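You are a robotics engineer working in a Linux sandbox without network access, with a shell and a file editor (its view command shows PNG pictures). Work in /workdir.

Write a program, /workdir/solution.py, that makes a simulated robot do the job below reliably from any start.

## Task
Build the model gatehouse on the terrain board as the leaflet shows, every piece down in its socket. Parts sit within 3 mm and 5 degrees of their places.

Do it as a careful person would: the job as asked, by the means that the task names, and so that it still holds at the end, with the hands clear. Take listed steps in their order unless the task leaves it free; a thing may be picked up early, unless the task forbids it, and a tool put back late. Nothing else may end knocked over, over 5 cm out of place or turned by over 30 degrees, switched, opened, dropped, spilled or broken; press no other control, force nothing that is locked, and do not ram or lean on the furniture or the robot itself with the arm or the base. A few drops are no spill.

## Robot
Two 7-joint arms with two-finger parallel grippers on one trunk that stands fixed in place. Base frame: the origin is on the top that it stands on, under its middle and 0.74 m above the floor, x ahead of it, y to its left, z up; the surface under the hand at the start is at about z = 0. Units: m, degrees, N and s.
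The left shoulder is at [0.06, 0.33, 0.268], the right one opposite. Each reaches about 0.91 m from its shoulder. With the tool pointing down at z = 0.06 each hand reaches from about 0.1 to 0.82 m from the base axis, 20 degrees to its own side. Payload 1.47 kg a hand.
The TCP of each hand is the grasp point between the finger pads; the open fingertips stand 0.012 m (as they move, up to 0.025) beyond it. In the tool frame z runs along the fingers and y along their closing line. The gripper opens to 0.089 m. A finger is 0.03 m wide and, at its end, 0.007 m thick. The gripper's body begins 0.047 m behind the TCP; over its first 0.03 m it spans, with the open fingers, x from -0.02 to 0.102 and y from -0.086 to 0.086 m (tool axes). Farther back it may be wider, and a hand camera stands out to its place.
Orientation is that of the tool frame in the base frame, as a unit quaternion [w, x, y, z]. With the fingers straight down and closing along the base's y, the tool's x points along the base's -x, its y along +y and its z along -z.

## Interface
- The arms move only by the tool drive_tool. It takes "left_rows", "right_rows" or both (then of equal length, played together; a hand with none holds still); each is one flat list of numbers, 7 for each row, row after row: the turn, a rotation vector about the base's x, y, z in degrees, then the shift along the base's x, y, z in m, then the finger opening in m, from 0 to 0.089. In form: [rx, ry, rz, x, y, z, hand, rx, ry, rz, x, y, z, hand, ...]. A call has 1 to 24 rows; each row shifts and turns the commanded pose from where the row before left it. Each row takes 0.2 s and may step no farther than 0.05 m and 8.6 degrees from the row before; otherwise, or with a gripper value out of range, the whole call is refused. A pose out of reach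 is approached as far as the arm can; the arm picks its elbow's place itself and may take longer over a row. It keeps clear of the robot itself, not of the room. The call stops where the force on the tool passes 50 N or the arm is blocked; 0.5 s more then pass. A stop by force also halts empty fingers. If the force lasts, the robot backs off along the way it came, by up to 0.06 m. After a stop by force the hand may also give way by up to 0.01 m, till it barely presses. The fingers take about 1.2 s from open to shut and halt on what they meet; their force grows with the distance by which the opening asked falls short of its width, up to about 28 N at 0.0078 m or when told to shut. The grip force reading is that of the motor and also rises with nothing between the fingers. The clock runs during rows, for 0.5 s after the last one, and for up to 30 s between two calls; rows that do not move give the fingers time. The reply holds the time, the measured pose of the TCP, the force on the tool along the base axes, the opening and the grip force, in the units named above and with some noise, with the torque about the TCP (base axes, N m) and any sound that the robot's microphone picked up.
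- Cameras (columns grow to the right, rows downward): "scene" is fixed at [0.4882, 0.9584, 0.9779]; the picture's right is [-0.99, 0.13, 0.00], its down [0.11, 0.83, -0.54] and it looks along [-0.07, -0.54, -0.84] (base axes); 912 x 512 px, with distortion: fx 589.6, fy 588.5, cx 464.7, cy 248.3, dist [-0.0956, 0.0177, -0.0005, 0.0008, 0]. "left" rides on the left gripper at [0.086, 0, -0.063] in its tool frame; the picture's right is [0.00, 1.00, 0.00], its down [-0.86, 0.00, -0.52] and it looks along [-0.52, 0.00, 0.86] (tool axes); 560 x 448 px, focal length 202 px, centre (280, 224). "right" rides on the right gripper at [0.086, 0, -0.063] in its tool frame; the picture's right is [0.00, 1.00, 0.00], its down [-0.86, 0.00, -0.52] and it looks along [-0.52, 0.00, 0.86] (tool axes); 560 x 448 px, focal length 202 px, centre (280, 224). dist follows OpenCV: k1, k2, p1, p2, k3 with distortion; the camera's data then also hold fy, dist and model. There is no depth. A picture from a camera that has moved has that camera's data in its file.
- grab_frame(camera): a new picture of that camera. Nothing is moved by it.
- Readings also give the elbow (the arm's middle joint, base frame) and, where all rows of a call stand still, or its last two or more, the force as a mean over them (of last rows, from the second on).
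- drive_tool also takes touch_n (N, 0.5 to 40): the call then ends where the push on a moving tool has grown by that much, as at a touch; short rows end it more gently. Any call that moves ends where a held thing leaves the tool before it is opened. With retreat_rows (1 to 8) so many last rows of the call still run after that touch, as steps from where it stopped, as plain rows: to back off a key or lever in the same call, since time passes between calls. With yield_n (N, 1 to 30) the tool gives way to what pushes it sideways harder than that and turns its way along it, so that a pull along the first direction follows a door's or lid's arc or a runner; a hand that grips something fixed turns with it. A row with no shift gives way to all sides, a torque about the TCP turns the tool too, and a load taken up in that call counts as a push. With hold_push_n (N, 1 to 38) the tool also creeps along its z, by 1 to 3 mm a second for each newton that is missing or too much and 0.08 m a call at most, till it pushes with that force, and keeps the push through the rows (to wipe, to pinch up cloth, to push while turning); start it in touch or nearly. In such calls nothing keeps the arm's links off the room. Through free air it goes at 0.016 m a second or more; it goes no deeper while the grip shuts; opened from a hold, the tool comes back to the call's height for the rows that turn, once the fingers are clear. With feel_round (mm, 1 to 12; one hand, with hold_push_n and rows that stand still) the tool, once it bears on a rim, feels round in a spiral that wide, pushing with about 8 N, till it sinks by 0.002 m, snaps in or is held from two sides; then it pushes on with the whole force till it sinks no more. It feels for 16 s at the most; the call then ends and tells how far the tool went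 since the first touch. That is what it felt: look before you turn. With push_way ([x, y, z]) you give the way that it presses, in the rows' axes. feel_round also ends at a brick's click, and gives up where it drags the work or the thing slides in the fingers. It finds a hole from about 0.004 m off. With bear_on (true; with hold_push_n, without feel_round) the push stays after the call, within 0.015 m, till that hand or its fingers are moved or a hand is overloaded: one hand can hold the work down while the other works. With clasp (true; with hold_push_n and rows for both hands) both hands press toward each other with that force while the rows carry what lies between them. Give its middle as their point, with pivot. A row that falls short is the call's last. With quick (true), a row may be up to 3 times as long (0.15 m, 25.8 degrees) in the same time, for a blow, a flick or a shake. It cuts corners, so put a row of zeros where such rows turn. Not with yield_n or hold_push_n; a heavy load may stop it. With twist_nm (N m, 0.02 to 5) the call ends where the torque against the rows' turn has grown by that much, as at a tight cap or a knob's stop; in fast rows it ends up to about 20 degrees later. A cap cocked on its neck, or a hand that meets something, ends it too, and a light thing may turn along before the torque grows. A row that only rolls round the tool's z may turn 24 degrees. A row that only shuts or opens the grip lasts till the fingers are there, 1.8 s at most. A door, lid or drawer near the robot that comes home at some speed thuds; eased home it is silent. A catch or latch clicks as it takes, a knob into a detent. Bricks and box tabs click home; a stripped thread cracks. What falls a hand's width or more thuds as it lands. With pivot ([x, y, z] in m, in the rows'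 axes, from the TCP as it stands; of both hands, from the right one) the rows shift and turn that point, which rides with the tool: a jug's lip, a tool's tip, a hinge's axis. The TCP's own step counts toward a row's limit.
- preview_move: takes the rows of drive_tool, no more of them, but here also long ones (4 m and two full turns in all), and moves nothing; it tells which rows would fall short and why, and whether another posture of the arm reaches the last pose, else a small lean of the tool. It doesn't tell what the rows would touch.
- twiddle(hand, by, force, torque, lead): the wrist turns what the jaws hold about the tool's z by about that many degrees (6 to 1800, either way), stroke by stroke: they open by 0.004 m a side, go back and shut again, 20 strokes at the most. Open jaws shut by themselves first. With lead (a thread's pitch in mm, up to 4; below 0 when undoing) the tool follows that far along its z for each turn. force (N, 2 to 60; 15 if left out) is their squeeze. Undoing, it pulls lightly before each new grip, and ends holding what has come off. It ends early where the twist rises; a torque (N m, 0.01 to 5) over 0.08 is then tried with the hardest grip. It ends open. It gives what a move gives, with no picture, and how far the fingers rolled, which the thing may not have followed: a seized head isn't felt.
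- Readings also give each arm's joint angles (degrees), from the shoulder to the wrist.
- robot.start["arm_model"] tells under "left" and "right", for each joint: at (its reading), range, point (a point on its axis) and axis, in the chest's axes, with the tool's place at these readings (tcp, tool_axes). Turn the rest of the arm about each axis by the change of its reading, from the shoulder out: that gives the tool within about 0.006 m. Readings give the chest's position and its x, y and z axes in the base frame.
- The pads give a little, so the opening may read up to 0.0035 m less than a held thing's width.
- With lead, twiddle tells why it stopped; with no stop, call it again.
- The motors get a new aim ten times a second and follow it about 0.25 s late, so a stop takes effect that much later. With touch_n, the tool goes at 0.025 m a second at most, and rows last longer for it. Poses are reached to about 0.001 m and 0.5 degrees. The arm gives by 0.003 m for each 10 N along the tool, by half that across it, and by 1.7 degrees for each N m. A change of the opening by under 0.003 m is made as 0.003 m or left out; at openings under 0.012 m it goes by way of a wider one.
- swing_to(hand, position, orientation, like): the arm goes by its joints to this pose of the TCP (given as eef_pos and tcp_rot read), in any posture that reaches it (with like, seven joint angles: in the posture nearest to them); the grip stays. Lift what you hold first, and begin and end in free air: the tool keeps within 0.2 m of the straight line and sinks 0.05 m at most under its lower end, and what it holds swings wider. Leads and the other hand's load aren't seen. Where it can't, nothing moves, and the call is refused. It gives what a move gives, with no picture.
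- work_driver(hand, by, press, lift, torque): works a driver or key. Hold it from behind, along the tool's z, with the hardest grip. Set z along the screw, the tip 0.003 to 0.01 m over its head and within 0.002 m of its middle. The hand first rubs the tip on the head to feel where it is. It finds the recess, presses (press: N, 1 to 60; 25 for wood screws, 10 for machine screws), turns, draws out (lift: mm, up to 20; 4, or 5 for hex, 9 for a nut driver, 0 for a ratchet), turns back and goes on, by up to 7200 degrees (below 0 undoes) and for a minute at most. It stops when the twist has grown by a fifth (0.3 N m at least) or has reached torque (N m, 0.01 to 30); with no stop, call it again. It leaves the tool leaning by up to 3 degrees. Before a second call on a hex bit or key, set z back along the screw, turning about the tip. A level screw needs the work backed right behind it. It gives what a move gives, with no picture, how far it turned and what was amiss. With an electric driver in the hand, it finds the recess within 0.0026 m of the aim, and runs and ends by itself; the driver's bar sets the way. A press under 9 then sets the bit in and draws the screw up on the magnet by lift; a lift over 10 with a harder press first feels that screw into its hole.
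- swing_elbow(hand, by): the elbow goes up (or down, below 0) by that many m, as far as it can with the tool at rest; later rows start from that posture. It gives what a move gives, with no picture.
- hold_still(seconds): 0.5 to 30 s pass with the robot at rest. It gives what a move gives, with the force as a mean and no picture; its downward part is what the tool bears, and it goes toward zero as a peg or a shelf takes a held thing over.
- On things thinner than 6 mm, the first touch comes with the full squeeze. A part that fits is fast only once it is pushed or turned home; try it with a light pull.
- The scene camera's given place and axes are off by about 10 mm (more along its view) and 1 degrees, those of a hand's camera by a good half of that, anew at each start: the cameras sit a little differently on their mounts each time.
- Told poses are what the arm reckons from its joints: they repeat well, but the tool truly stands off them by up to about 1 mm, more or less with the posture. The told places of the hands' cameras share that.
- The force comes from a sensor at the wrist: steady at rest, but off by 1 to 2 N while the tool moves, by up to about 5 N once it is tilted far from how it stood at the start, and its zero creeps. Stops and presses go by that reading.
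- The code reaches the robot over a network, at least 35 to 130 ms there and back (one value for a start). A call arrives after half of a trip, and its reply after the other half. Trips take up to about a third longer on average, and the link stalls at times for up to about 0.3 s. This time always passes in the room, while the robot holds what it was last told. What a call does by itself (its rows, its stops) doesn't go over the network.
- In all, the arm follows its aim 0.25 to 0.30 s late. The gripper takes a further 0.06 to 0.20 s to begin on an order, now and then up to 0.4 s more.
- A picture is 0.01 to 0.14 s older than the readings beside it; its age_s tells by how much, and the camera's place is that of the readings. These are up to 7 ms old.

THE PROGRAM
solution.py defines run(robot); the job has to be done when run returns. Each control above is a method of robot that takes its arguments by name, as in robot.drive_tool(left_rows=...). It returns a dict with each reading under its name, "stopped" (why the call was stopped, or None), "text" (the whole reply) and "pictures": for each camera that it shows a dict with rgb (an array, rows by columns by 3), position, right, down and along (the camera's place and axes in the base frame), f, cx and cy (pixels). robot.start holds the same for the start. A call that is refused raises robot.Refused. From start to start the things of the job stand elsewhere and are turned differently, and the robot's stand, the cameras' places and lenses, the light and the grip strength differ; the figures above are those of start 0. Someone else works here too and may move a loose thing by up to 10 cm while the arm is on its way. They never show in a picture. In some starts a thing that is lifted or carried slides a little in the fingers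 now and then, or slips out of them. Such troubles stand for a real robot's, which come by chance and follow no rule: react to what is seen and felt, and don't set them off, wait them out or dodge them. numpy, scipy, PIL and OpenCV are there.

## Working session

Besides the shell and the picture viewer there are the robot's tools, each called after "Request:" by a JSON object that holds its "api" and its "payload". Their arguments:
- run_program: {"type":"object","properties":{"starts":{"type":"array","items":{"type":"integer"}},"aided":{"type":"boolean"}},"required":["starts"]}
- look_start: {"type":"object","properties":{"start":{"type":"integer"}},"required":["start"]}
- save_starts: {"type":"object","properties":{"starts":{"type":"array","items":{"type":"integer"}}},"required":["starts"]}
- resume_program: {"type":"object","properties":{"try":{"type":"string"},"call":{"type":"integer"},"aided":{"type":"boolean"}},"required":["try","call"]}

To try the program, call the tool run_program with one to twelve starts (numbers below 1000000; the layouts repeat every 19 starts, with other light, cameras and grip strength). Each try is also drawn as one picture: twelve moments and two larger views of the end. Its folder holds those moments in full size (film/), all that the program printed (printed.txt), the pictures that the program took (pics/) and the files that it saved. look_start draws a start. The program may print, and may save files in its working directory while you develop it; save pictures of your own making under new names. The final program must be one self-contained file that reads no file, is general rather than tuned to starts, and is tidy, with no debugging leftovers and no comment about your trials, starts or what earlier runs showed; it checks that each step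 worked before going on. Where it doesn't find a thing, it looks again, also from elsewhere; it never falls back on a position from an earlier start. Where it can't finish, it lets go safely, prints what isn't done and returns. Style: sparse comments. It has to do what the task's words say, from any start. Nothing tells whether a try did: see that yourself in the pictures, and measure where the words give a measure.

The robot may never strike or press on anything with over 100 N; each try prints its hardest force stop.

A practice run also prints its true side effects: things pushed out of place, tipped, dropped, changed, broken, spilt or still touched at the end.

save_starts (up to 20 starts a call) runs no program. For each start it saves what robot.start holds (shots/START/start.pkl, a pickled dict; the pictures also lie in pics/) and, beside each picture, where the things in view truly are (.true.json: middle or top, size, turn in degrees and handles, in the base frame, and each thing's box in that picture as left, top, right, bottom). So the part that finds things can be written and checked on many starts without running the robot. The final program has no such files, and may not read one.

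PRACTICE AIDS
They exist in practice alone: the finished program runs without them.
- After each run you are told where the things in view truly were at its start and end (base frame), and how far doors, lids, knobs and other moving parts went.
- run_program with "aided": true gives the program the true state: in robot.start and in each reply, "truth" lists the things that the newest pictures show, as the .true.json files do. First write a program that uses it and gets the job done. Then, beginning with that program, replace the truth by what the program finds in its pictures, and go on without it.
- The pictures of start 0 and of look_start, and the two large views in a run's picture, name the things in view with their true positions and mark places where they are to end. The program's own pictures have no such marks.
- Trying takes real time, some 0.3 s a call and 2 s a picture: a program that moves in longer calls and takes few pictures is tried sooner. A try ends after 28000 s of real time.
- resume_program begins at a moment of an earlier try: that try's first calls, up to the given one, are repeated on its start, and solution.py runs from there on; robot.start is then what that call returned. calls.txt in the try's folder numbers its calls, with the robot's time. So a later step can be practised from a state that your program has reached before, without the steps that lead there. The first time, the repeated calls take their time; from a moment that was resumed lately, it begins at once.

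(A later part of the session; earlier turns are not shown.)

View /workdir/v/sc0.png

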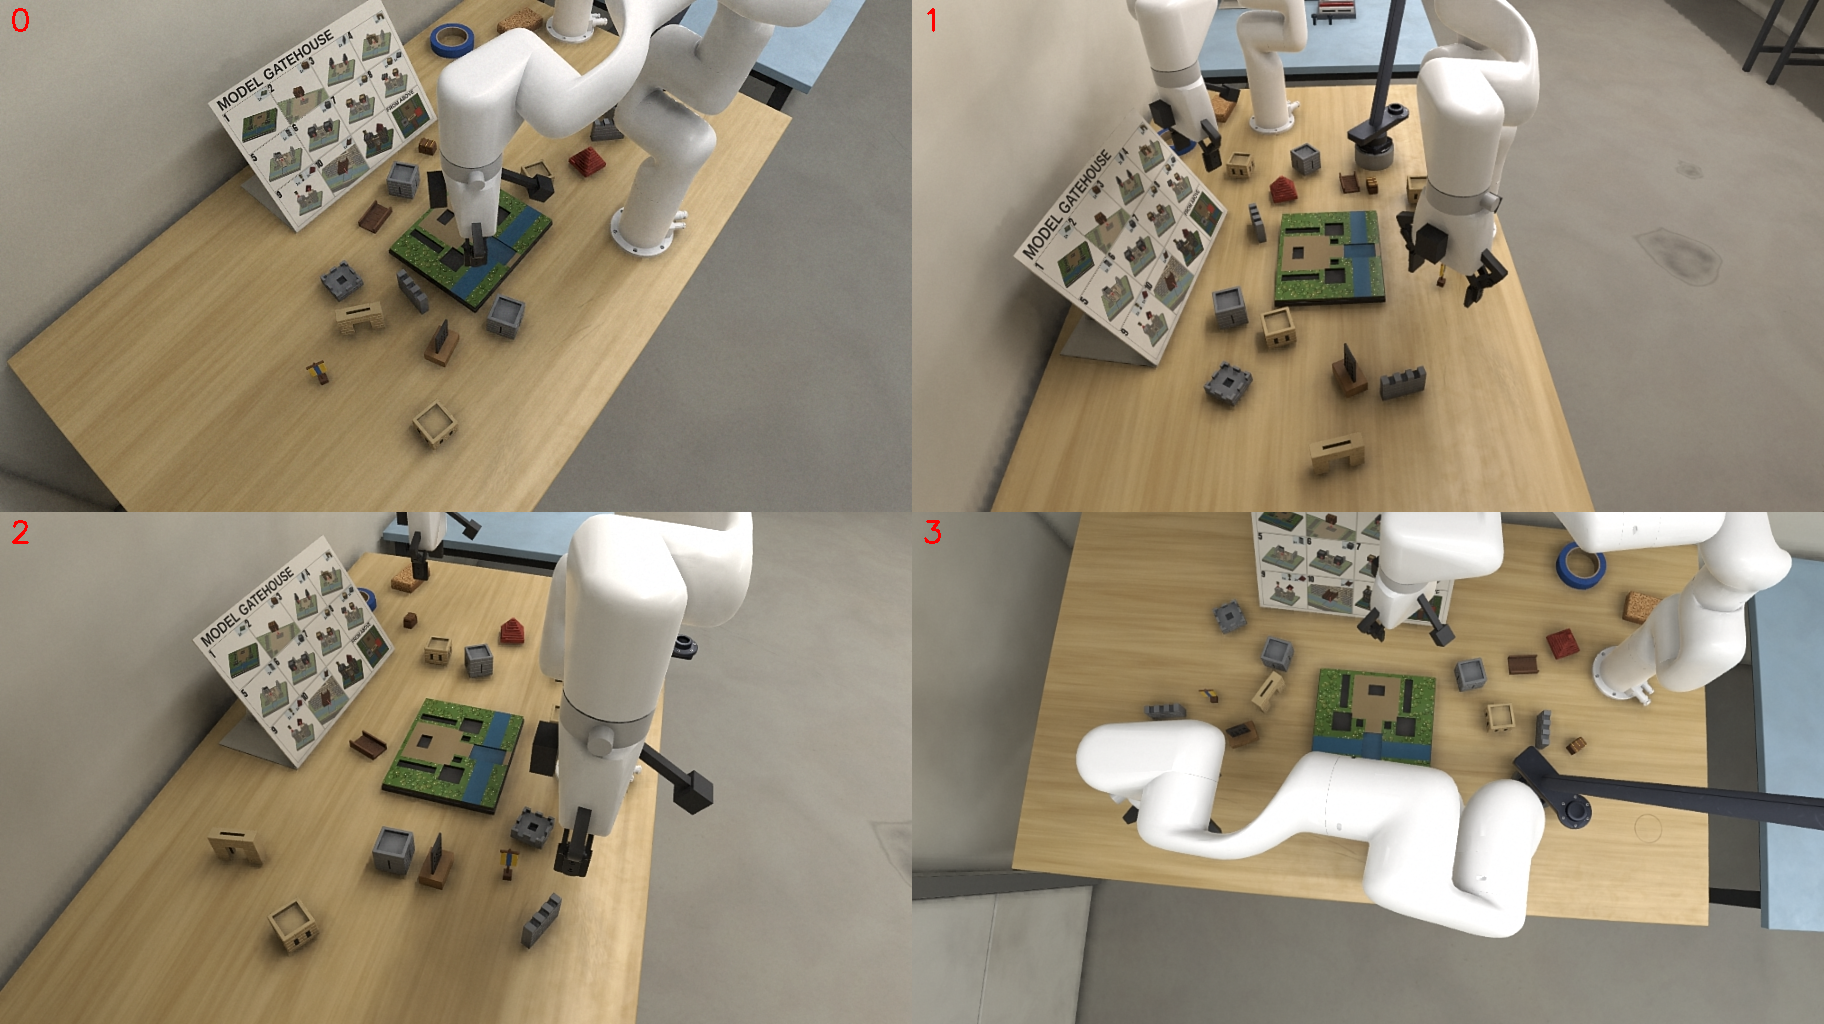

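View /workdir/v/sc4.png

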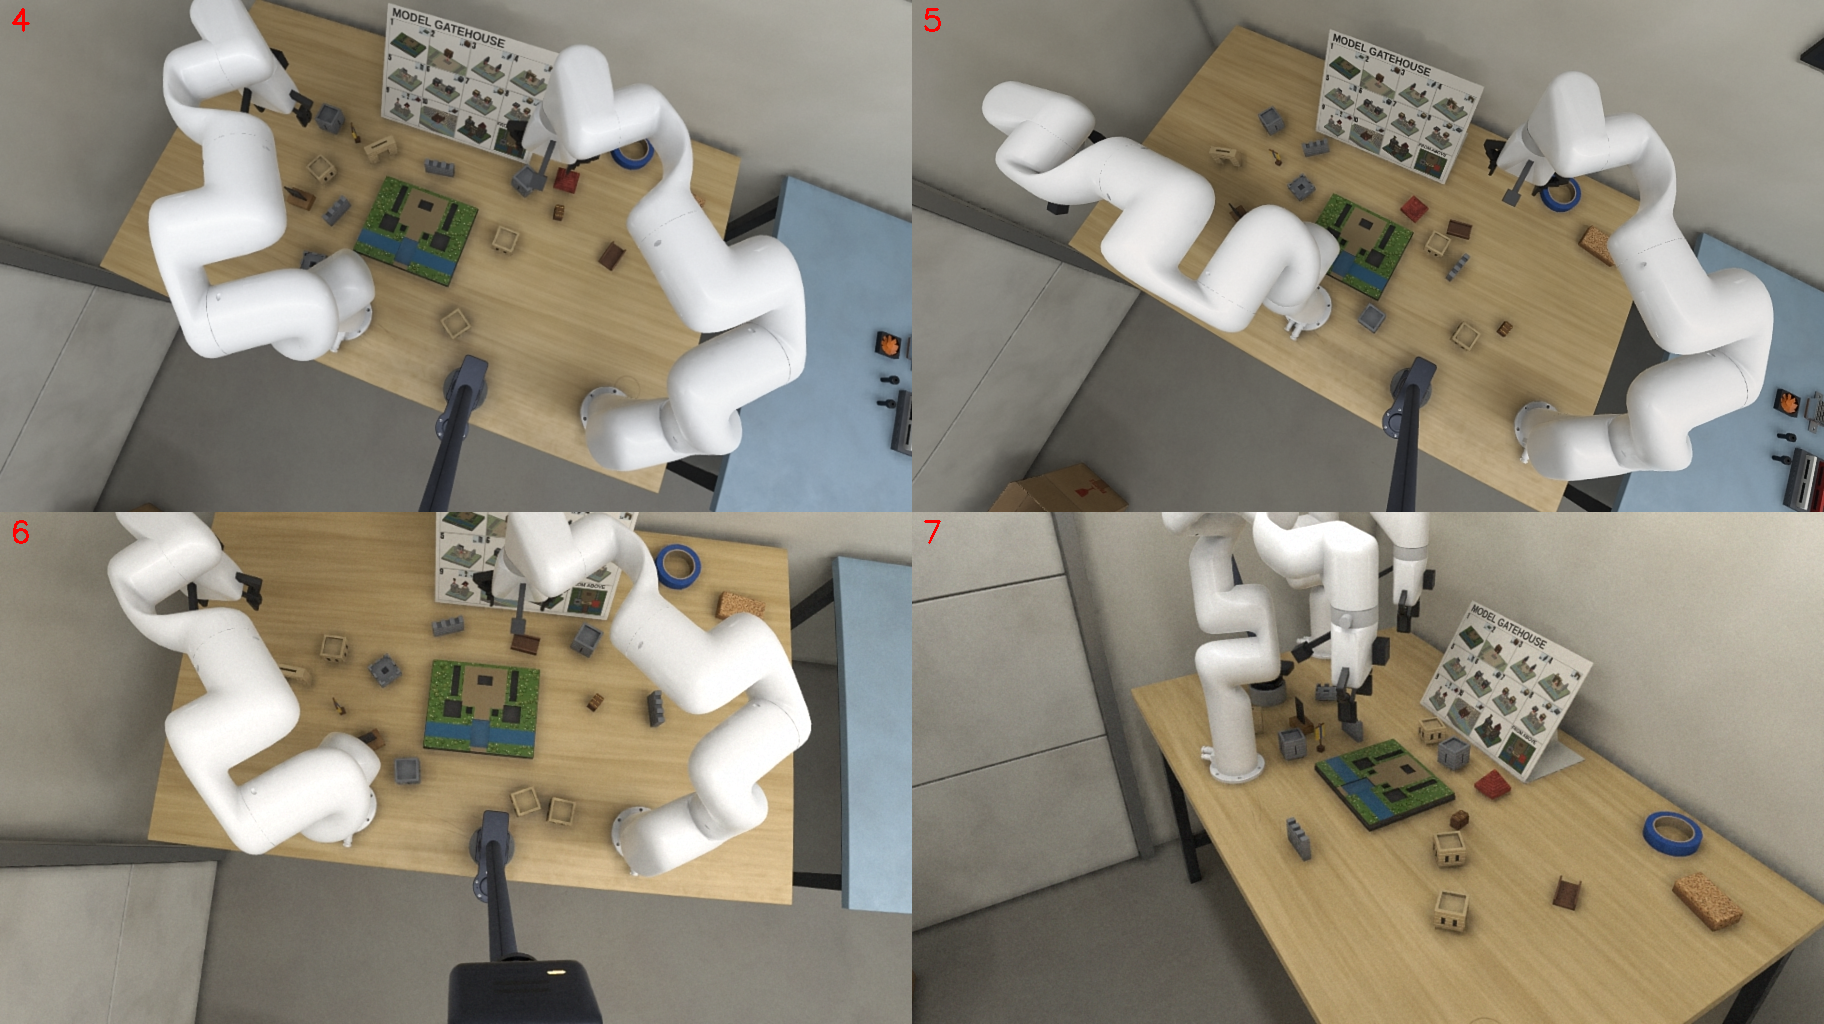

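View /workdir/v/sc8.png

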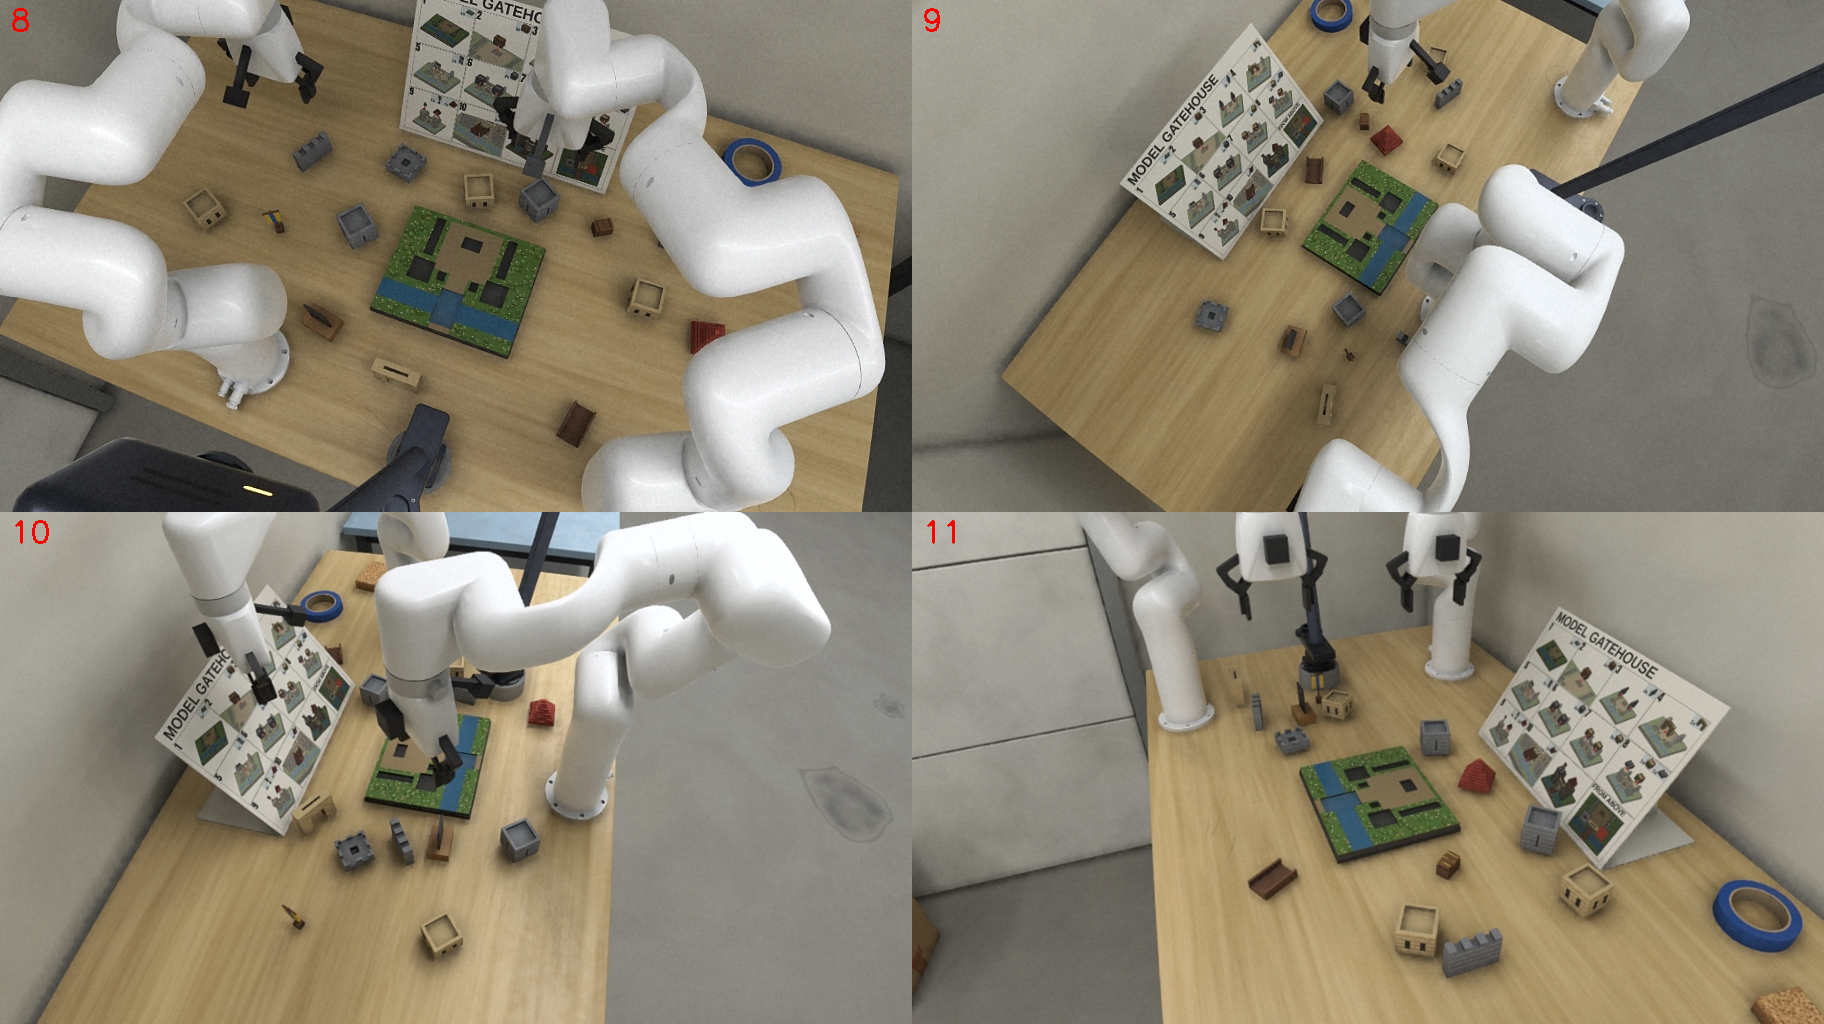

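```bash
cd /workdir; cat > tr.py <<'E'
import json,pickle,numpy as np
def truth(i):
    out=[]
    for c in ('scene','left','right'):
        for t in json.load(open(f'/workdir/shots/{i}/pics/000_{c}.true.json'))['things']:
            if not any(o['name']==t['name'] and np.allclose(o['centre'],t['centre']) for o in out): out.append(t)
    return out
E
python3 -c "
from tr import *
import collections
R=collections.defaultdict(list)
for i in range(19):
    T=truth(i); d=pickle.load(open(f'shots/{i}/start.pkl','rb'))
    g=lambda n:[(t['centre'][:2],t['yaw']) for t in T if t['name']==n]
    print(i,len(T),'board',g('terrain board'),'leaf',g('gatehouse leaflet'),'L',d['left_eef_pos'],'R',d['right_eef_pos'],d['left_tcp_rot'],d['pictures']['left']['f'],d['pictures']['scene']['position'],d['chest position'],d['arm_model']['left']['point'][0])
    for t in T:R[t['name']].append(t['centre'][:2])
for n,v in R.items(): v=np.array(v);print(n,len(v),v.min(0),v.max(0))
print([t for t in truth(2) if t['name'] in('terrain board','gatehouse leaflet')])
"
```

```text
0 16 board [] leaf [] L [0.4226, 0.4815, 0.2824] R [0.3266, -0.3292, 0.2825] [0.0, 0.0, 1.0, 0.0] 202.4 [0.4882 0.9584 0.9779] [-0.0, 0.0002, 0.268] [0.06, 0.33, 0.0]
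1 16 board [] leaf [([0.607, -0.072], -145.0)] L [0.412, 0.4908, 0.2504] R [0.4619, -0.0263, 0.2494] [0.0, -0.001, 1.0, 0.0] 202.4 [0.861  0.7532 0.8122] [0.0001, 0.0, 0.268] [0.06, 0.33, 0.0]
2 16 board [([0.315, 0.35], -90.0)] leaf [([0.672, 0.254], -96.0)] L [0.069, 0.73, 0.3439] R [0.4584, 0.0662, 0.2449] [-0.003, 0.002, 1.0, -0.001] 202.4 [0.0803 1.1037 0.8138] [0.0, -0.0, 0.268] [0.06, 0.33, 0.0]
3 16 board [([0.329, 0.166], -135.0)] leaf [([0.611, -0.023], -137.0)] L [0.3731, 0.5089, 0.3315] R [0.3861, 0.0676, 0.3109] [0.0, 0.0, 1.0, 0.0] 202.4 [0.1192 0.3701 1.1863] [0.0, 0.0001, 0.2679] [0.06, 0.33, 0.0]
4 16 board [] leaf [([0.679, 0.256], -89.0)] L [0.3712, 0.522, 0.3262] R [0.4627, 0.0139, 0.3155] [0.0, 0.0, 1.0, 0.0] 202.4 [0.0508 0.0281 1.1023] [0.0, 0.0, 0.268] [0.06, 0.33, 0.0]
5 16 board [] leaf [] L [0.0691, 0.7304, 0.3517] R [0.4628, 0.0184, 0.3333] [0.0, 0.0, 1.0, 0.0] 202.4 [-0.0027  0.0993  1.0718] [-0.0001, -0.0, 0.2679] [0.06, 0.33, 0.0]
6 16 board [([0.315, 0.05], -90.0)] leaf [([0.667, -0.021], -91.0)] L [0.381, 0.5155, 0.352] R [0.4624, 0.0044, 0.2741] [0.0, 0.0, 1.0, 0.0] 202.4 [-0.0054  0.0431  1.1865] [0.0001, -0.0, 0.2681] [0.06, 0.33, 0.0]
7 16 board [([0.4, -0.307], -45.0)] leaf [([0.622, -0.008], -45.0)] L [0.39, -0.0364, 0.2838] R [0.3985, -0.5022, 0.3182] [-0.001, -0.003, 1.0, 0.0] 202.4 [ 0.6741 -1.4559  0.8709] [-0.0, -0.0, 0.2682] [0.06, 0.33, 0.0]
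8 16 board [([0.315, 0.05], -90.0)] leaf [([0.669, 0.062], -90.0)] L [0.4296, 0.3885, 0.2718] R [0.4613, -0.0345, 0.2736] [0.0, 0.0, 1.0, 0.0] 202.4 [-0.0737 -0.0924  1.0902] [-0.0001, -0.0001, 0.2681] [0.06, 0.33, 0.0]
9 16 board [([0.315, 0.25], -90.0)] leaf [] L [0.0688, 0.7307, 0.2885] R [0.3857, 0.0691, 0.3061] [0.0, 0.0, 1.0, 0.001] 202.4 [0.1083 0.5441 1.0961] [-0.0, 0.0, 0.268] [0.06, 0.33, 0.0]
10 15 board [([0.258, 0.096], -135.0)] leaf [([0.507, -0.121], -136.0)] L [0.3661, 0.2828, 0.3047] R [0.5136, -0.0065, 0.3024] [0.0, 0.0, 1.0, 0.0] 202.4 [0.5726 0.6904 0.8978] [0.0, -0.0001, 0.268] [0.06, 0.33, 0.0]
11 16 board [([0.5, -0.035], 0.0)] leaf [([0.579, 0.335], -2.0)] L [0.3707, 0.1263, 0.3094] R [0.3637, -0.1453, 0.3324] [0.0, 0.0, 1.0, 0.0] 202.4 [ 1.2313 -0.2758  0.6336] [0.0, 0.0002, 0.268] [0.06, 0.33, 0.0]
12 16 board [([0.315, -0.05], -90.0)] leaf [([0.686, -0.031], -82.0)] L [0.3607, 0.1531, 0.3141] R [0.4329, -0.1643, 0.2941] [0.0, -0.001, 1.0, -0.001] 202.4 [-0.0899  0.1054  1.448 ] [0.0001, 0.0001, 0.2681] [0.06, 0.33, 0.0]
13 16 board [([0.315, -0.05], -90.0)] leaf [([0.673, -0.039], -93.0)] L [0.383, 0.2594, 0.2942] R [0.4557, -0.0813, 0.2677] [-0.001, 0.0, 1.0, 0.0] 202.4 [-0.5511 -1.4646  0.518 ] [0.0001, 0.0, 0.2681] [0.06, 0.33, 0.0]
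14 16 board [([0.315, 0.25], -90.0)] leaf [([0.685, 0.163], -86.0)] L [0.0683, 0.7303, 0.3075] R [0.3858, 0.0645, 0.3079] [0.0, 0.0, 1.0, 0.0] 202.4 [0.0893 0.3247 1.1509] [-0.0001, -0.0001, 0.2678] [0.06, 0.33, 0.0]
15 16 board [([0.265, 0.15], -90.0)] leaf [([0.63, 0.153], -100.0)] L [0.3502, 0.5367, 0.3518] R [0.39, 0.0358, 0.2759] [0.0, 0.0, 1.0, -0.001] 202.4 [-0.0307  0.9383  0.7068] [-0.0001, -0.0001, 0.2681] [0.06, 0.33, 0.0]
16 16 board [([0.329, 0.166], -135.0)] leaf [] L [0.3685, 0.4453, 0.3383] R [0.3901, 0.0328, 0.311] [-0.001, 0.002, 1.0, 0.0] 202.4 [0.5938 0.9021 0.6577] [0.0001, -0.0, 0.2681] [0.06, 0.33, 0.0]
17 15 board [([0.315, 0.05], -90.0)] leaf [([0.692, 0.021], -94.0)] L [0.4085, 0.2174, 0.3164] R [0.3808, -0.0915, 0.3368] [0.001, 0.0, 1.0, 0.0] 202.4 [ 0.0341 -0.7752  0.3722] [-0.0001, 0.0001, 0.268] [0.06, 0.33, 0.0]
18 16 board [([0.315, -0.05], -90.0)] leaf [([0.687, -0.123], -88.0)] L [0.4054, 0.2219, 0.3307] R [0.4371, -0.1524, 0.2822] [0.0, 0.001, 1.0, 0.0] 202.4 [-0.0642  0.1634  1.0622] [-0.0, -0.0, 0.268] [0.06, 0.33, 0.0]
grey tower storey 38 [ 0.064 -0.338] [0.696 0.704]
beige tower storey 55 [ 0.034 -0.66 ] [0.826 0.781]
battlement 18 [ 0.136 -0.131] [0.718 0.616]
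yellow banner 19 [ 0.103 -0.213] [0.69  0.626]
red roof 19 [-0.013 -0.42 ] [0.638 0.202]
gate arch 19 [ 0.02  -0.205] [0.634 0.754]
portcullis 19 [ 0.136 -0.129] [0.512 0.62 ]
curtain wall 37 [ 0.063 -0.554] [0.862 0.67 ]
wooden bridge 19 [ 0.113 -0.549] [0.806 0.378]
treasure chest 16 [ 0.004 -0.409] [0.698 0.084]
masking tape 3 [ 0.375 -0.304] [ 0.73 -0.1 ]
slotted block 10 [0.187 0.276] [0.513 0.62 ]
gatehouse leaflet 15 [ 0.507 -0.123] [0.692 0.335]
terrain board 15 [ 0.258 -0.307] [0.5  0.35]
[{'name': 'gatehouse leaflet', 'centre': [0.672, 0.254, 0.133], 'size': [0.42, 0.193, 0.265], 'yaw': -96.0, 'tilt': 0, 'foot_top_z': [0.0, 0.265], 'box': [191, 22, 396, 258]}, {'name': 'terrain board', 'centre': [0.315, 0.35, 0.011], 'size': [0.254, 0.214, 0.022], 'yaw': -90.0, 'tilt': 0, 'foot_top_z': [0.0, 0.022], 'box': [382, 186, 524, 303]}]
```

View /workdir/v/sc12.png

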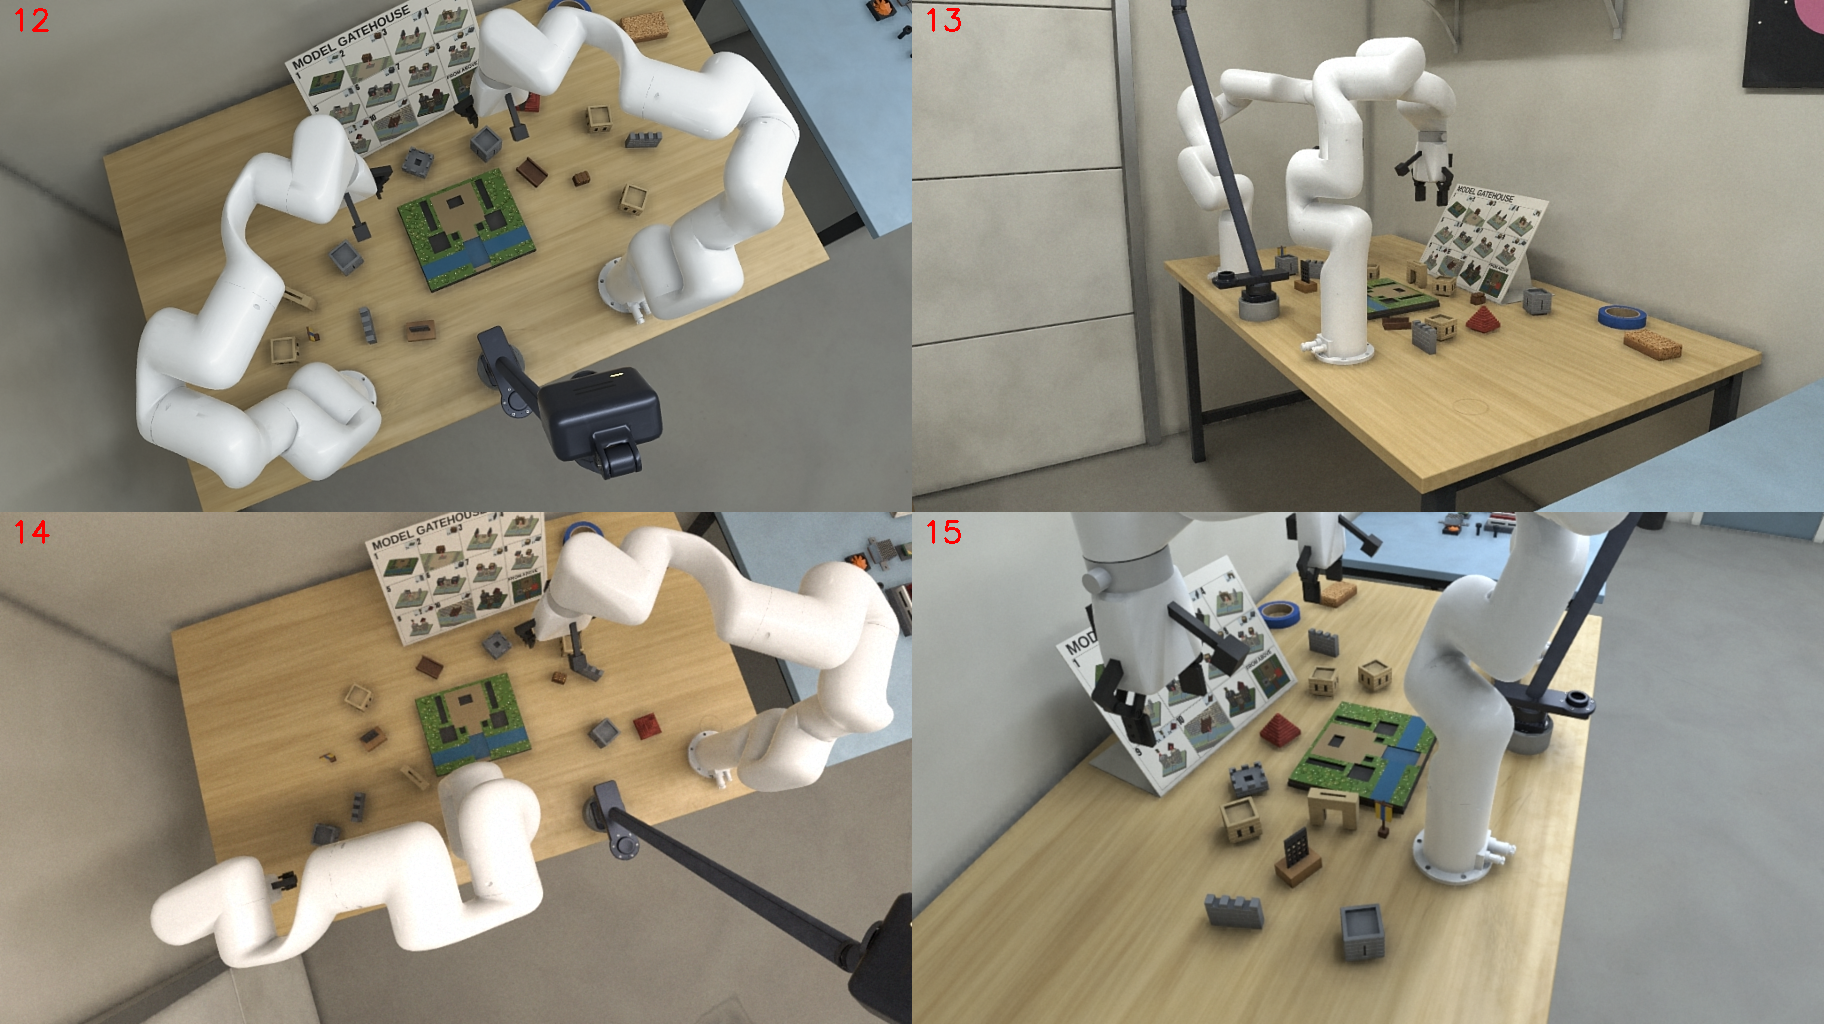

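View /workdir/v/sc16.png

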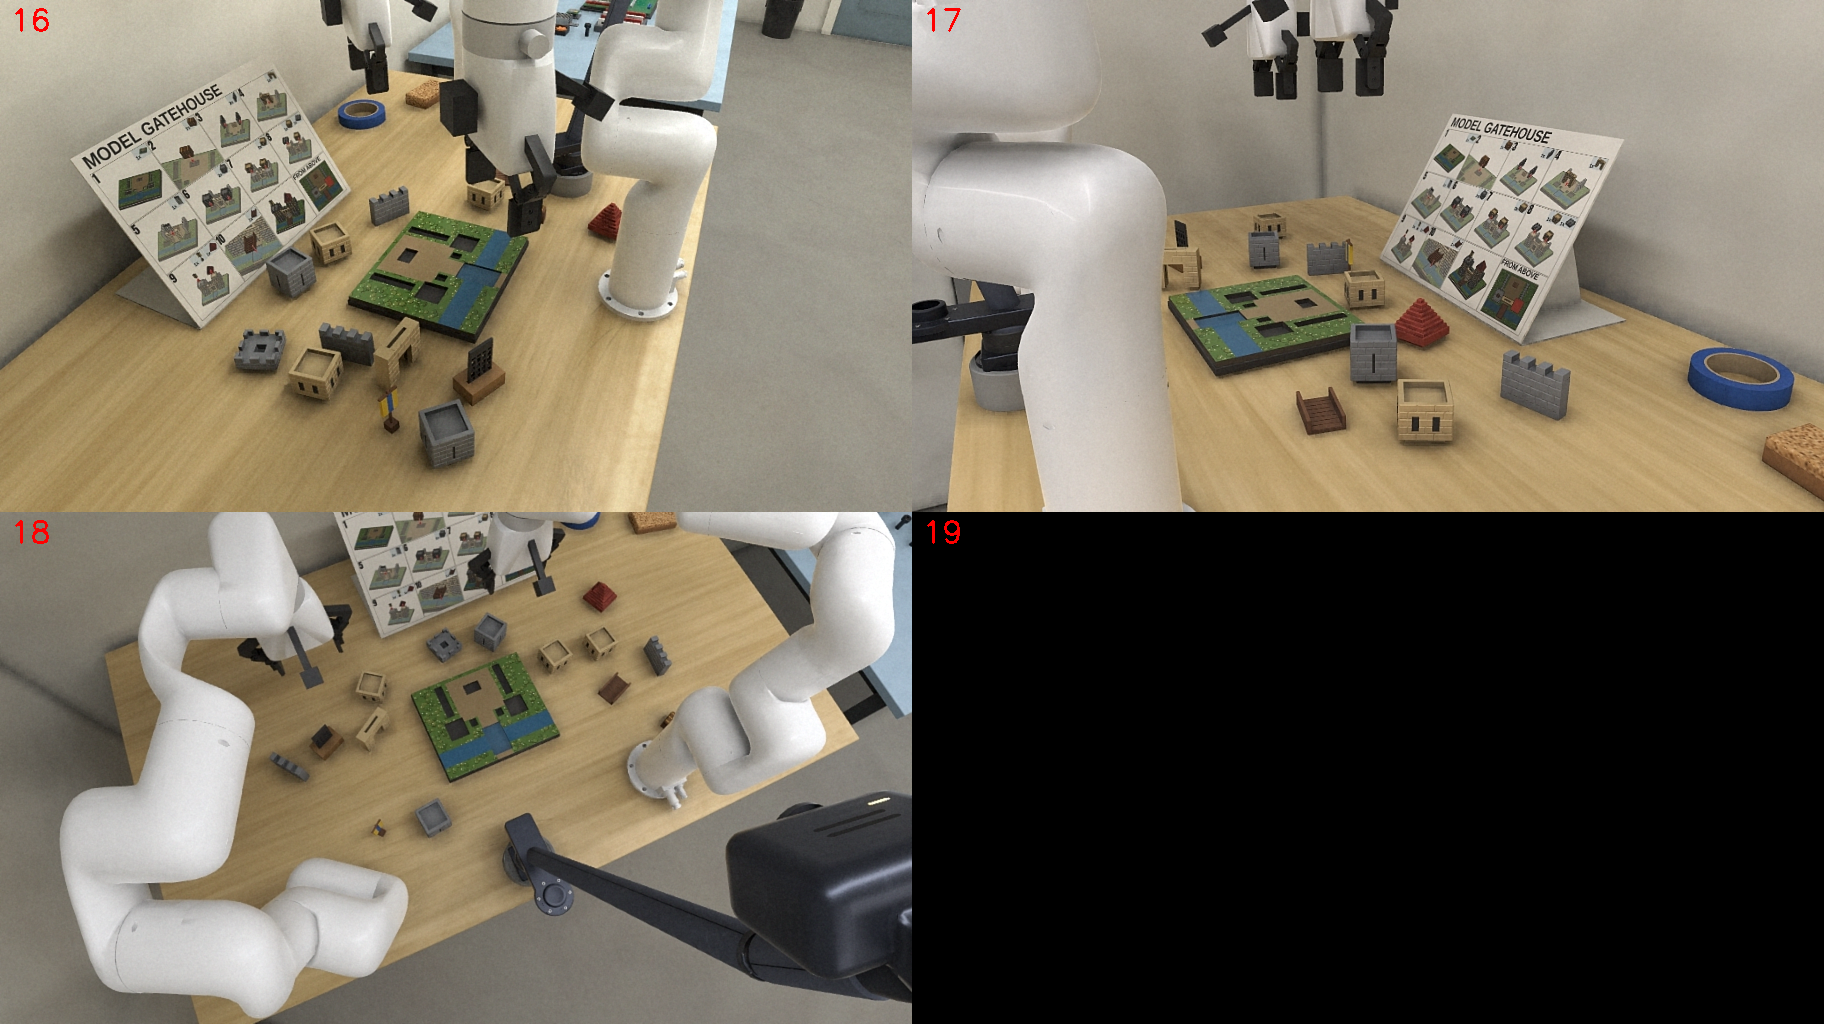

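```bash
cd /workdir; cat > base.py <<'E'
import numpy as np, pickle
from scipy.spatial.transform import Rotation as Rot
def quat(q): return Rot.from_quat([q[1],q[2],q[3],q[0]]).as_matrix()
def Rz(a): return Rot.from_euler('z',a,degrees=True).as_matrix()
def Ry(a): return Rot.from_euler('y',a,degrees=True).as_matrix()
def Rx(a): return Rot.from_euler('x',a,degrees=True).as_matrix()
DOWN=np.diag([-1.,1,-1])
CAMP=np.array([0.086,0,-0.063]); CAMA=np.array([-0.516,0,0.856])
class B:
    def __init__(s,robot):
        s.r=robot; s.last=robot.start; s.g={'left':0.089,'right':0.089}; s.shots=[]
    def pose(s,h): return np.array(s.last[h+'_eef_pos']),quat(s.last[h+'_tcp_rot'])
    def move(s,h,p,R=None,g=None,step=0.04,**kw):
        p0,R0=s.pose(h)
        if R is None:R=R0
        if g is not None:s.g[h]=g
        rv=Rot.from_matrix(R@R0.T).as_rotvec(degrees=True); d=np.array(p)-p0
        n=max(1,int(np.ceil(max(np.linalg.norm(d)/step,np.linalg.norm(rv)/8))))
        k=n
        while k>0:
            m=min(k,24);k-=m
            s.last=s.r.drive_tool(**{h+'_rows':[float(x) for x in list(rv/n)+list(d/n)+[s.g[h]]]*m},**kw)
            if s.last['stopped']: print('STOP',s.last['stopped']);break
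        print(h,np.round(p,4),'err',np.round(s.pose(h)[0]-p,4),s.last[h+'_joint angles'],s.last['time_s'])
    def shot(s,c,tag=''):
        r=s.r.grab_frame(camera=c); p=dict(r['pictures'][c]); p['tag']=tag; p['cam']=c
        p['read']={k:v for k,v in r.items() if k!='pictures'}
        s.shots.append(p); return p
    def save(s): pickle.dump(s.shots,open('shots.pkl','wb'))
E
cat base.py > solution.py; cat >> solution.py <<'E'
def run(robot):
    b=B(robot)
    b.move('left',[0.35,0.55,0.3])
    print(b.last['text']); print(b.last.keys(), b.last['pictures'].keys())
    b.move('right',[0.35,0.05,0.25],DOWN)
    b.shot('right'); r=robot.grab_frame(camera='scene'); print(r['text'],r.keys())
    print(robot.preview_move(right_rows=[0,0,90,0.6,0,0,0.08]))
    R=Ry(-30)@DOWN
    # leaflet plane: bottom x=0.572, leaning 25 deg
    n=np.array([-np.cos(np.radians(25)),0,np.sin(np.radians(25))]); u=np.array([n[2],0,-n[0]])
    for s_,ys in ((0.21,(0.2,0.11,0.01,-0.08)),(0.13,(-0.08,0.01,0.11,0.2)),):
        for y in ys:
            c=np.array([0.572,y,0])+u*s_+n*0.16
            b.move('right',c-R@CAMP,R); b.shot('right')
    b.move('right',[0.35,0.05,0.25],DOWN)
    R=Ry(31)@DOWN
    for c in ([0.315,0.05,0.25],[0.315,0.05,0.18],[0.27,0.0,0.16],[0.36,0.1,0.16]):
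        b.move('right',np.array(c)-R@CAMP,R); b.shot('right')
    b.save()
E
```

```text
(no output)
```

Request:
{"api": "run_program", "payload": {"starts": [8], "aided": true}}

```text
start 8: the program ran to its end; ended at 26 s after 30 calls; force stops 0; side effects: none; picture: runs/002_start8/film.png
truly, at the start (base frame, m): grey tower storey middle [0.339, 0.254, 0.029], turned -39.0 degrees; grey tower storey middle [0.503, -0.036, 0.029], turned 146.0 degrees; beige tower storey middle [0.277, 0.537, 0.024], turned -118.0 degrees; beige tower storey middle [0.385, -0.268, 0.024], turned 1.0 degrees; beige tower storey middle [0.484, 0.074, 0.024], turned 24.0 degrees; battlement middle [0.499, 0.226, 0.015], turned 77.0 degrees; yellow banner middle [0.295, 0.396, 0.039], turned -55.0 degrees; red roof middle [0.357, -0.39, 0.029], turned -167.0 degrees; gate arch middle [0.112, 0.081, 0.035], turned -90.0 degrees; portcullis middle [0.156, 0.243, 0.044], turned -101.0 degrees; curtain wall middle [0.456, 0.401, 0.027], turned -116.0 degrees; curtain wall middle [0.51, -0.305, 0.027], turned 177.0 degrees; wooden bridge middle [0.143, -0.217, 0.009], turned 79.0 degrees; treasure chest middle [0.498, -0.161, 0.014], turned -58.0 degrees; gatehouse leaflet middle [0.669, 0.062, 0.133], turned -90.0 degrees; terrain board middle [0.315, 0.05, 0.011], turned -90.0 degrees
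truly, at the end (base frame, m): grey tower storey middle [0.339, 0.254, 0.029], turned -39.0 degrees; grey tower storey middle [0.503, -0.036, 0.029], turned 146.0 degrees; beige tower storey middle [0.277, 0.537, 0.024], turned -118.0 degrees; beige tower storey middle [0.484, 0.074, 0.024], turned 24.0 degrees; battlement middle [0.499, 0.226, 0.015], turned 77.0 degrees; yellow banner middle [0.295, 0.396, 0.039], turned -55.0 degrees; red roof middle [0.357, -0.39, 0.029], turned -167.0 degrees; gate arch middle [0.112, 0.081, 0.035], turned -90.0 degrees; portcullis middle [0.156, 0.243, 0.044], turned -101.0 degrees; curtain wall middle [0.456, 0.401, 0.027], turned -116.0 degrees; wooden bridge middle [0.143, -0.217, 0.009], turned 79.0 degrees; treasure chest middle [0.498, -0.161, 0.014], turned -58.0 degrees; terrain board middle [0.315, 0.05, 0.011], turned -90.0 degrees; gatehouse leaflet middle [0.669, 0.062, 0.133], turned -90.0 degrees; slotted block middle [0.157, 0.242, 0.012], turned -101.0 degrees
], 'yaw': -90.0, 'tilt': 0, 'foot_top_z': [0.0, 0.069]}, {'name': 'portcullis', 'centre': [0.156, 0.243, 0.044], 'size': [0.04, 0.004, 0.08], 'yaw': -101.0, 'tilt': 1, 'foot_top_z': [0.004, 0.084]}, {'name': 'curtain wall', 'centre': [0.456, 0.401, 0.027], 'size': [0.016, 0.074, 0.054], 'yaw': -116.0, 'tilt': 0, 'foot_top_z': [0.0, 0.054]}, {'name': 'curtain wall', 'centre': [0.51, -0.305, 0.027], 'size': [0.016, 0.074, 0.054], 'yaw': 177.0, 'tilt': 0, 'foot_top_z': [0.0, 0.054]}, {'name': 'wooden bridge', 'centre': [0.143, -0.217, 0.009], 'size': [0.04, 0.064, 0.017], 'yaw': 79.0, 'tilt': 0, 'foot_top_z': [0.0, 0.017]}, {'name': 'treasure chest', 'centre': [0.498, -0.161, 0.014], 'size': [0.034, 0.022, 0.028], 'yaw': -58.0, 'tilt': 0, 'foot_top_z': [0.0,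 0.028]}, {'name': 'terrain board', 'centre': [0.315, 0.05, 0.011], 'size': [0.254, 0.214, 0.022], 'yaw': -90.0, 'tilt': 0, 'foot_top_z': [0.0, 0.022]}, {'name': 'gatehouse leaflet', 'centre': [0.669, 0.062, 0.133], 'size': [0.42, 0.193, 0.265], 'yaw': -90.0, 'tilt': 0, 'foot_top_z': [0.0, 0.265]}], 'pictures': {}}
right [0.6217 0.2    0.2464] err [0.0001 0.0002 0.0022] [45.1, 54.1, 10.8, 41.8, -34.0, 67.2, -121.3] 7.0
right [0.6217 0.11   0.2464] err [ 0.0002  0.0006 -0.0021] [34.6, 33.7, 12.0, 76.7, -34.4, 52.3, -119.4] 9.1
right [0.6217 0.01   0.2464] err [ 0.0003 -0.0004  0.0003] [24.4, 19.9, 12.3, 97.8, -32.1, 41.7, -124.9] 10.5
right [ 0.6217 -0.08    0.2464] err [-0.      0.      0.0002] [16.0, 10.8, 11.4, 110.9, -27.7, 34.1, -133.8] 11.9
right [ 0.5879 -0.08    0.1739] err [ 0.0001 -0.0006 -0.0002] [18.2, 11.8, 9.0, 121.2, -38.4, 24.7, -121.1] 13.9
right [0.5879 0.01   0.1739] err [0.0002 0.0005 0.0003] [28.9, 20.1, 7.9, 108.7, -39.2, 32.4, -114.2] 15.2
right [0.5879 0.11   0.1739] err [-0.0001 -0.0002 -0.0005] [36.7, 32.1, 9.8, 90.0, -39.6, 42.6, -109.9] 16.6
right [0.5879 0.2    0.1739] err [-0.0007  0.      0.0008] [44.4, 47.3, 10.6, 64.8, -38.6, 54.3, -110.4] 18.1
right [0.35 0.05 0.25] err [ 0.0005 -0.0005 -0.0002] [27.7, 0.6, 24.9, 112.8, -0.1, 66.3, -127.3] 20.5
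right [0.3563 0.05   0.1517] err [-0.0005  0.0003  0.0003] [24.8, 26.0, 20.9, 98.0, 12.9, 80.5, -139.2] 22.0
right [0.3563 0.05   0.0817] err [-0.0009  0.0005  0.0002] [25.3, 31.6, 20.6, 101.9, 11.4, 71.0, -140.8] 23.1
right [0.3113 0.     0.0617] err [ 0.0002 -0.0007 -0.0007] [21.9, 22.8, 21.8, 119.5, 14.2, 62.7, -145.3] 24.1
right [0.4013 0.1    0.0617] err [-0.0002 -0.0002 -0.0004] [29.9, 45.8, 18.5, 81.5, 8.6, 76.7, -138.1] 25.8
```

```bash
cd /workdir; ls runs/002_start8 runs/002_start8/pics; head -c 2500 runs/002_start8/printed.txt; echo; grep -o "dict_keys([^)]*)" runs/002_start8/printed.txt; grep -n -i "row" runs/002_start8/printed.txt | cut -c1-900; cat runs/002_start8/calls.txt | head -8 | cut -c1-200
python3 -c "
import pickle,cv2,numpy as np
S=pickle.load(open('runs/002_start8/shots.pkl','rb'))
ims=[cv2.rotate(s['rgb'][...,::-1],cv2.ROTATE_180) for s in S]
cv2.imwrite('v/a.png',np.vstack([np.hstack(ims[1:4]),np.hstack(ims[6:9])]))
cv2.imwrite('v/b.png',np.vstack([np.hstack(ims[9:11]),np.hstack(ims[11:13])]))
"
```

```text
runs/002_start8:
calls.txt
film
film.png
pics
printed.txt
shots.pkl
solution.py

runs/002_start8/pics:
000_left.json
000_left.png
000_right.json
000_right.png
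000_scene.json
000_scene.png
003_right.json
003_right.png
004_scene.json
004_scene.png
007_right.json
007_right.png
010_right.json
010_right.png
012_right.json
012_right.png
014_right.json
014_right.png
016_right.json
016_right.png
019_right.json
019_right.png
021_right.json
021_right.png
023_right.json
023_right.png
027_right.json
027_right.png
029_right.json
029_right.png
031_right.json
031_right.png
034_right.json
034_right.png
left [0.35 0.55 0.3 ] err [ 0.0012 -0.0004 -0.0004] [-36.9, -22.2, -0.1, 127.0, -0.1, 75.2, 143.0] 2.4
time_s: 2.4
left_eef_pos: [0.3512, 0.5496, 0.2996]
left_tcp_rot: [0.0, 0.0, 1.0, 0.0]
left_contact_force: [-0.1, 0.4, 0.1]
left_moment: [-0.07, -0.01, 0.0]
left_grip_width: 0.0888
left_grip_force: 0.0
left_joint angles: [-36.9, -22.2, -0.1, 127.0, -0.1, 75.2, 143.0]
left_elbow: [0.0098, 0.2929, 0.559]
right_eef_pos: [0.4613, -0.0345, 0.2736]
right_tcp_rot: [0.0, 0.0, 1.0, 0.0]
right_contact_force: [-0.1, 0.1, -0.1]
right_moment: [-0.02, -0.02, 0.0]
right_grip_width: 0.0888
right_grip_force: 0.1
right_joint angles: [24.4, 4.1, 12.4, 104.6, -0.9, 71.3, -142.9]
right_elbow: [0.1211, -0.29, 0.5568]
left joints allow a turn about the tool's z of: [360.0, -40.0]
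chest position: [-0.0001, -0.0001, 0.2681]
chest axes: [[1.0, 0.0, 0.0], [0.0, 1.0, 0.0], [0.0, 0.0, 1.0]]
dict_keys(['stopped', 'text', 'time_s', 'left_eef_pos', 'left_tcp_rot', 'left_contact_force', 'left_moment', 'left_grip_width', 'left_grip_force', 'left_joint angles', 'left_elbow', 'right_eef_pos', 'right_tcp_rot', 'right_contact_force', 'right_moment', 'right_grip_width', 'right_grip_force', 'right_joint angles', 'right_elbow', "left joints allow a turn about the tool's z of", 'chest position', 'chest axes', 'truth', 'pictures']) dict_keys([])
right [0.35 0.05 0.25] err [-0.0002 -0.0005 -0.0002] [32.4, 0.8, 20.4, 112.5, -0.4, 66.8, -127.0] 3.8
taken dict_keys(['stopped', 'text', 'taken', 'truth', 'pictures'])
{'stopped': None, 'text': 'right hand would fall short: row 1 (row 1: joint 7 at its end (1 is at the shoulder); short by 0.325 m and 49.0 degrees; no clear posture reaches the last pose from here)', 'right hand would fall short': 'row 1 (row 1: joint 7 at its end (1 is at the shoulder); short by 0.325 m and 49.0 degrees; no clear posture reaches the last pose from here)', 'truth': [{'name': 'grey tower storey', 'centre': [0.339, 0.254, 0.029], 'size': [0.052, 0.052, 0.057], 'yaw': -39.0, 'tilt': 0, 'foot_top_z': [0.0, 0.057]}, {'name': 'grey tower storey', 'centre': [0.503, -0.036, 0.029], 'size': [0.052, 0.052, 0.057], 'yaw': 146.0, 'tilt': 0, 'foot_top_z': [0.0, 0.057]}, {'name': 'beige tower storey', 'centre': [0.277, 0.537, 0.024], 'size': [0.052, 0.052, 0.047], 'yaw': -118.0, 'tilt': 0, 'foot_top_z': [0.0, 0.047]}, {'name': 'beige tower storey', 'centre': [0.385, -0.268, 0.024], 'size': [0.052, 0.052, 0.047], 'yaw': 1.0, 'tilt': 0, 'foot_top_z': [0.0, 0.047]}, {'name': 'beige tower sto
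dict_keys(['stopped', 'text', 'time_s', 'left_eef_pos', 'left_tcp_rot', 'left_contact_force', 'left_moment', 'left_grip_width', 'left_grip_force', 'left_joint angles', 'left_elbow', 'right_eef_pos', 'right_tcp_rot', 'right_contact_force', 'right_moment', 'right_grip_width', 'right_grip_force', 'right_joint angles', 'right_elbow', "left joints allow a turn about the tool's z of", 'chest position', 'chest axes', 'truth', 'pictures'])
dict_keys([])
dict_keys(['stopped', 'text', 'taken', 'truth', 'pictures'])
25:{'stopped': None, 'text': 'right hand would fall short: row 1 (row 1: joint 7 at its end (1 is at the shoulder); short by 0.325 m and 49.0 degrees; no clear posture reaches the last pose from here)', 'right hand would fall short': 'row 1 (row 1: joint 7 at its end (1 is at the shoulder); short by 0.325 m and 49.0 degrees; no clear posture reaches the last pose from here)', 'truth': [{'name': 'grey tower storey', 'centre': [0.339, 0.254, 0.029], 'size': [0.052, 0.052, 0.057], 'yaw': -39.0, 'tilt': 0, 'foot_top_z': [0.0, 0.057]}, {'name': 'grey tower storey', 'centre': [0.503, -0.036, 0.029], 'size': [0.052, 0.052, 0.057], 'yaw': 146.0, 'tilt': 0, 'foot_top_z': [0.0, 0.057]}, {'name': 'beige tower storey', 'centre': [0.277, 0.537, 0.024], 'size': [0.052, 0.052, 0.047], 'yaw': -118.0, 'tilt': 0, 'foot_top_z': [0.0, 0.047]}, {'name': 'beige tower storey', 'centre': [0.385, -0.268, 0.024],
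1 2.4 s drive_tool
2 3.8 s drive_tool
3 3.9 s grab_frame
4 3.9 s grab_frame
5 4.0 s preview_move
6 7.0 s drive_tool
7 7.1 s grab_frame
8 9.1 s drive_tool
```

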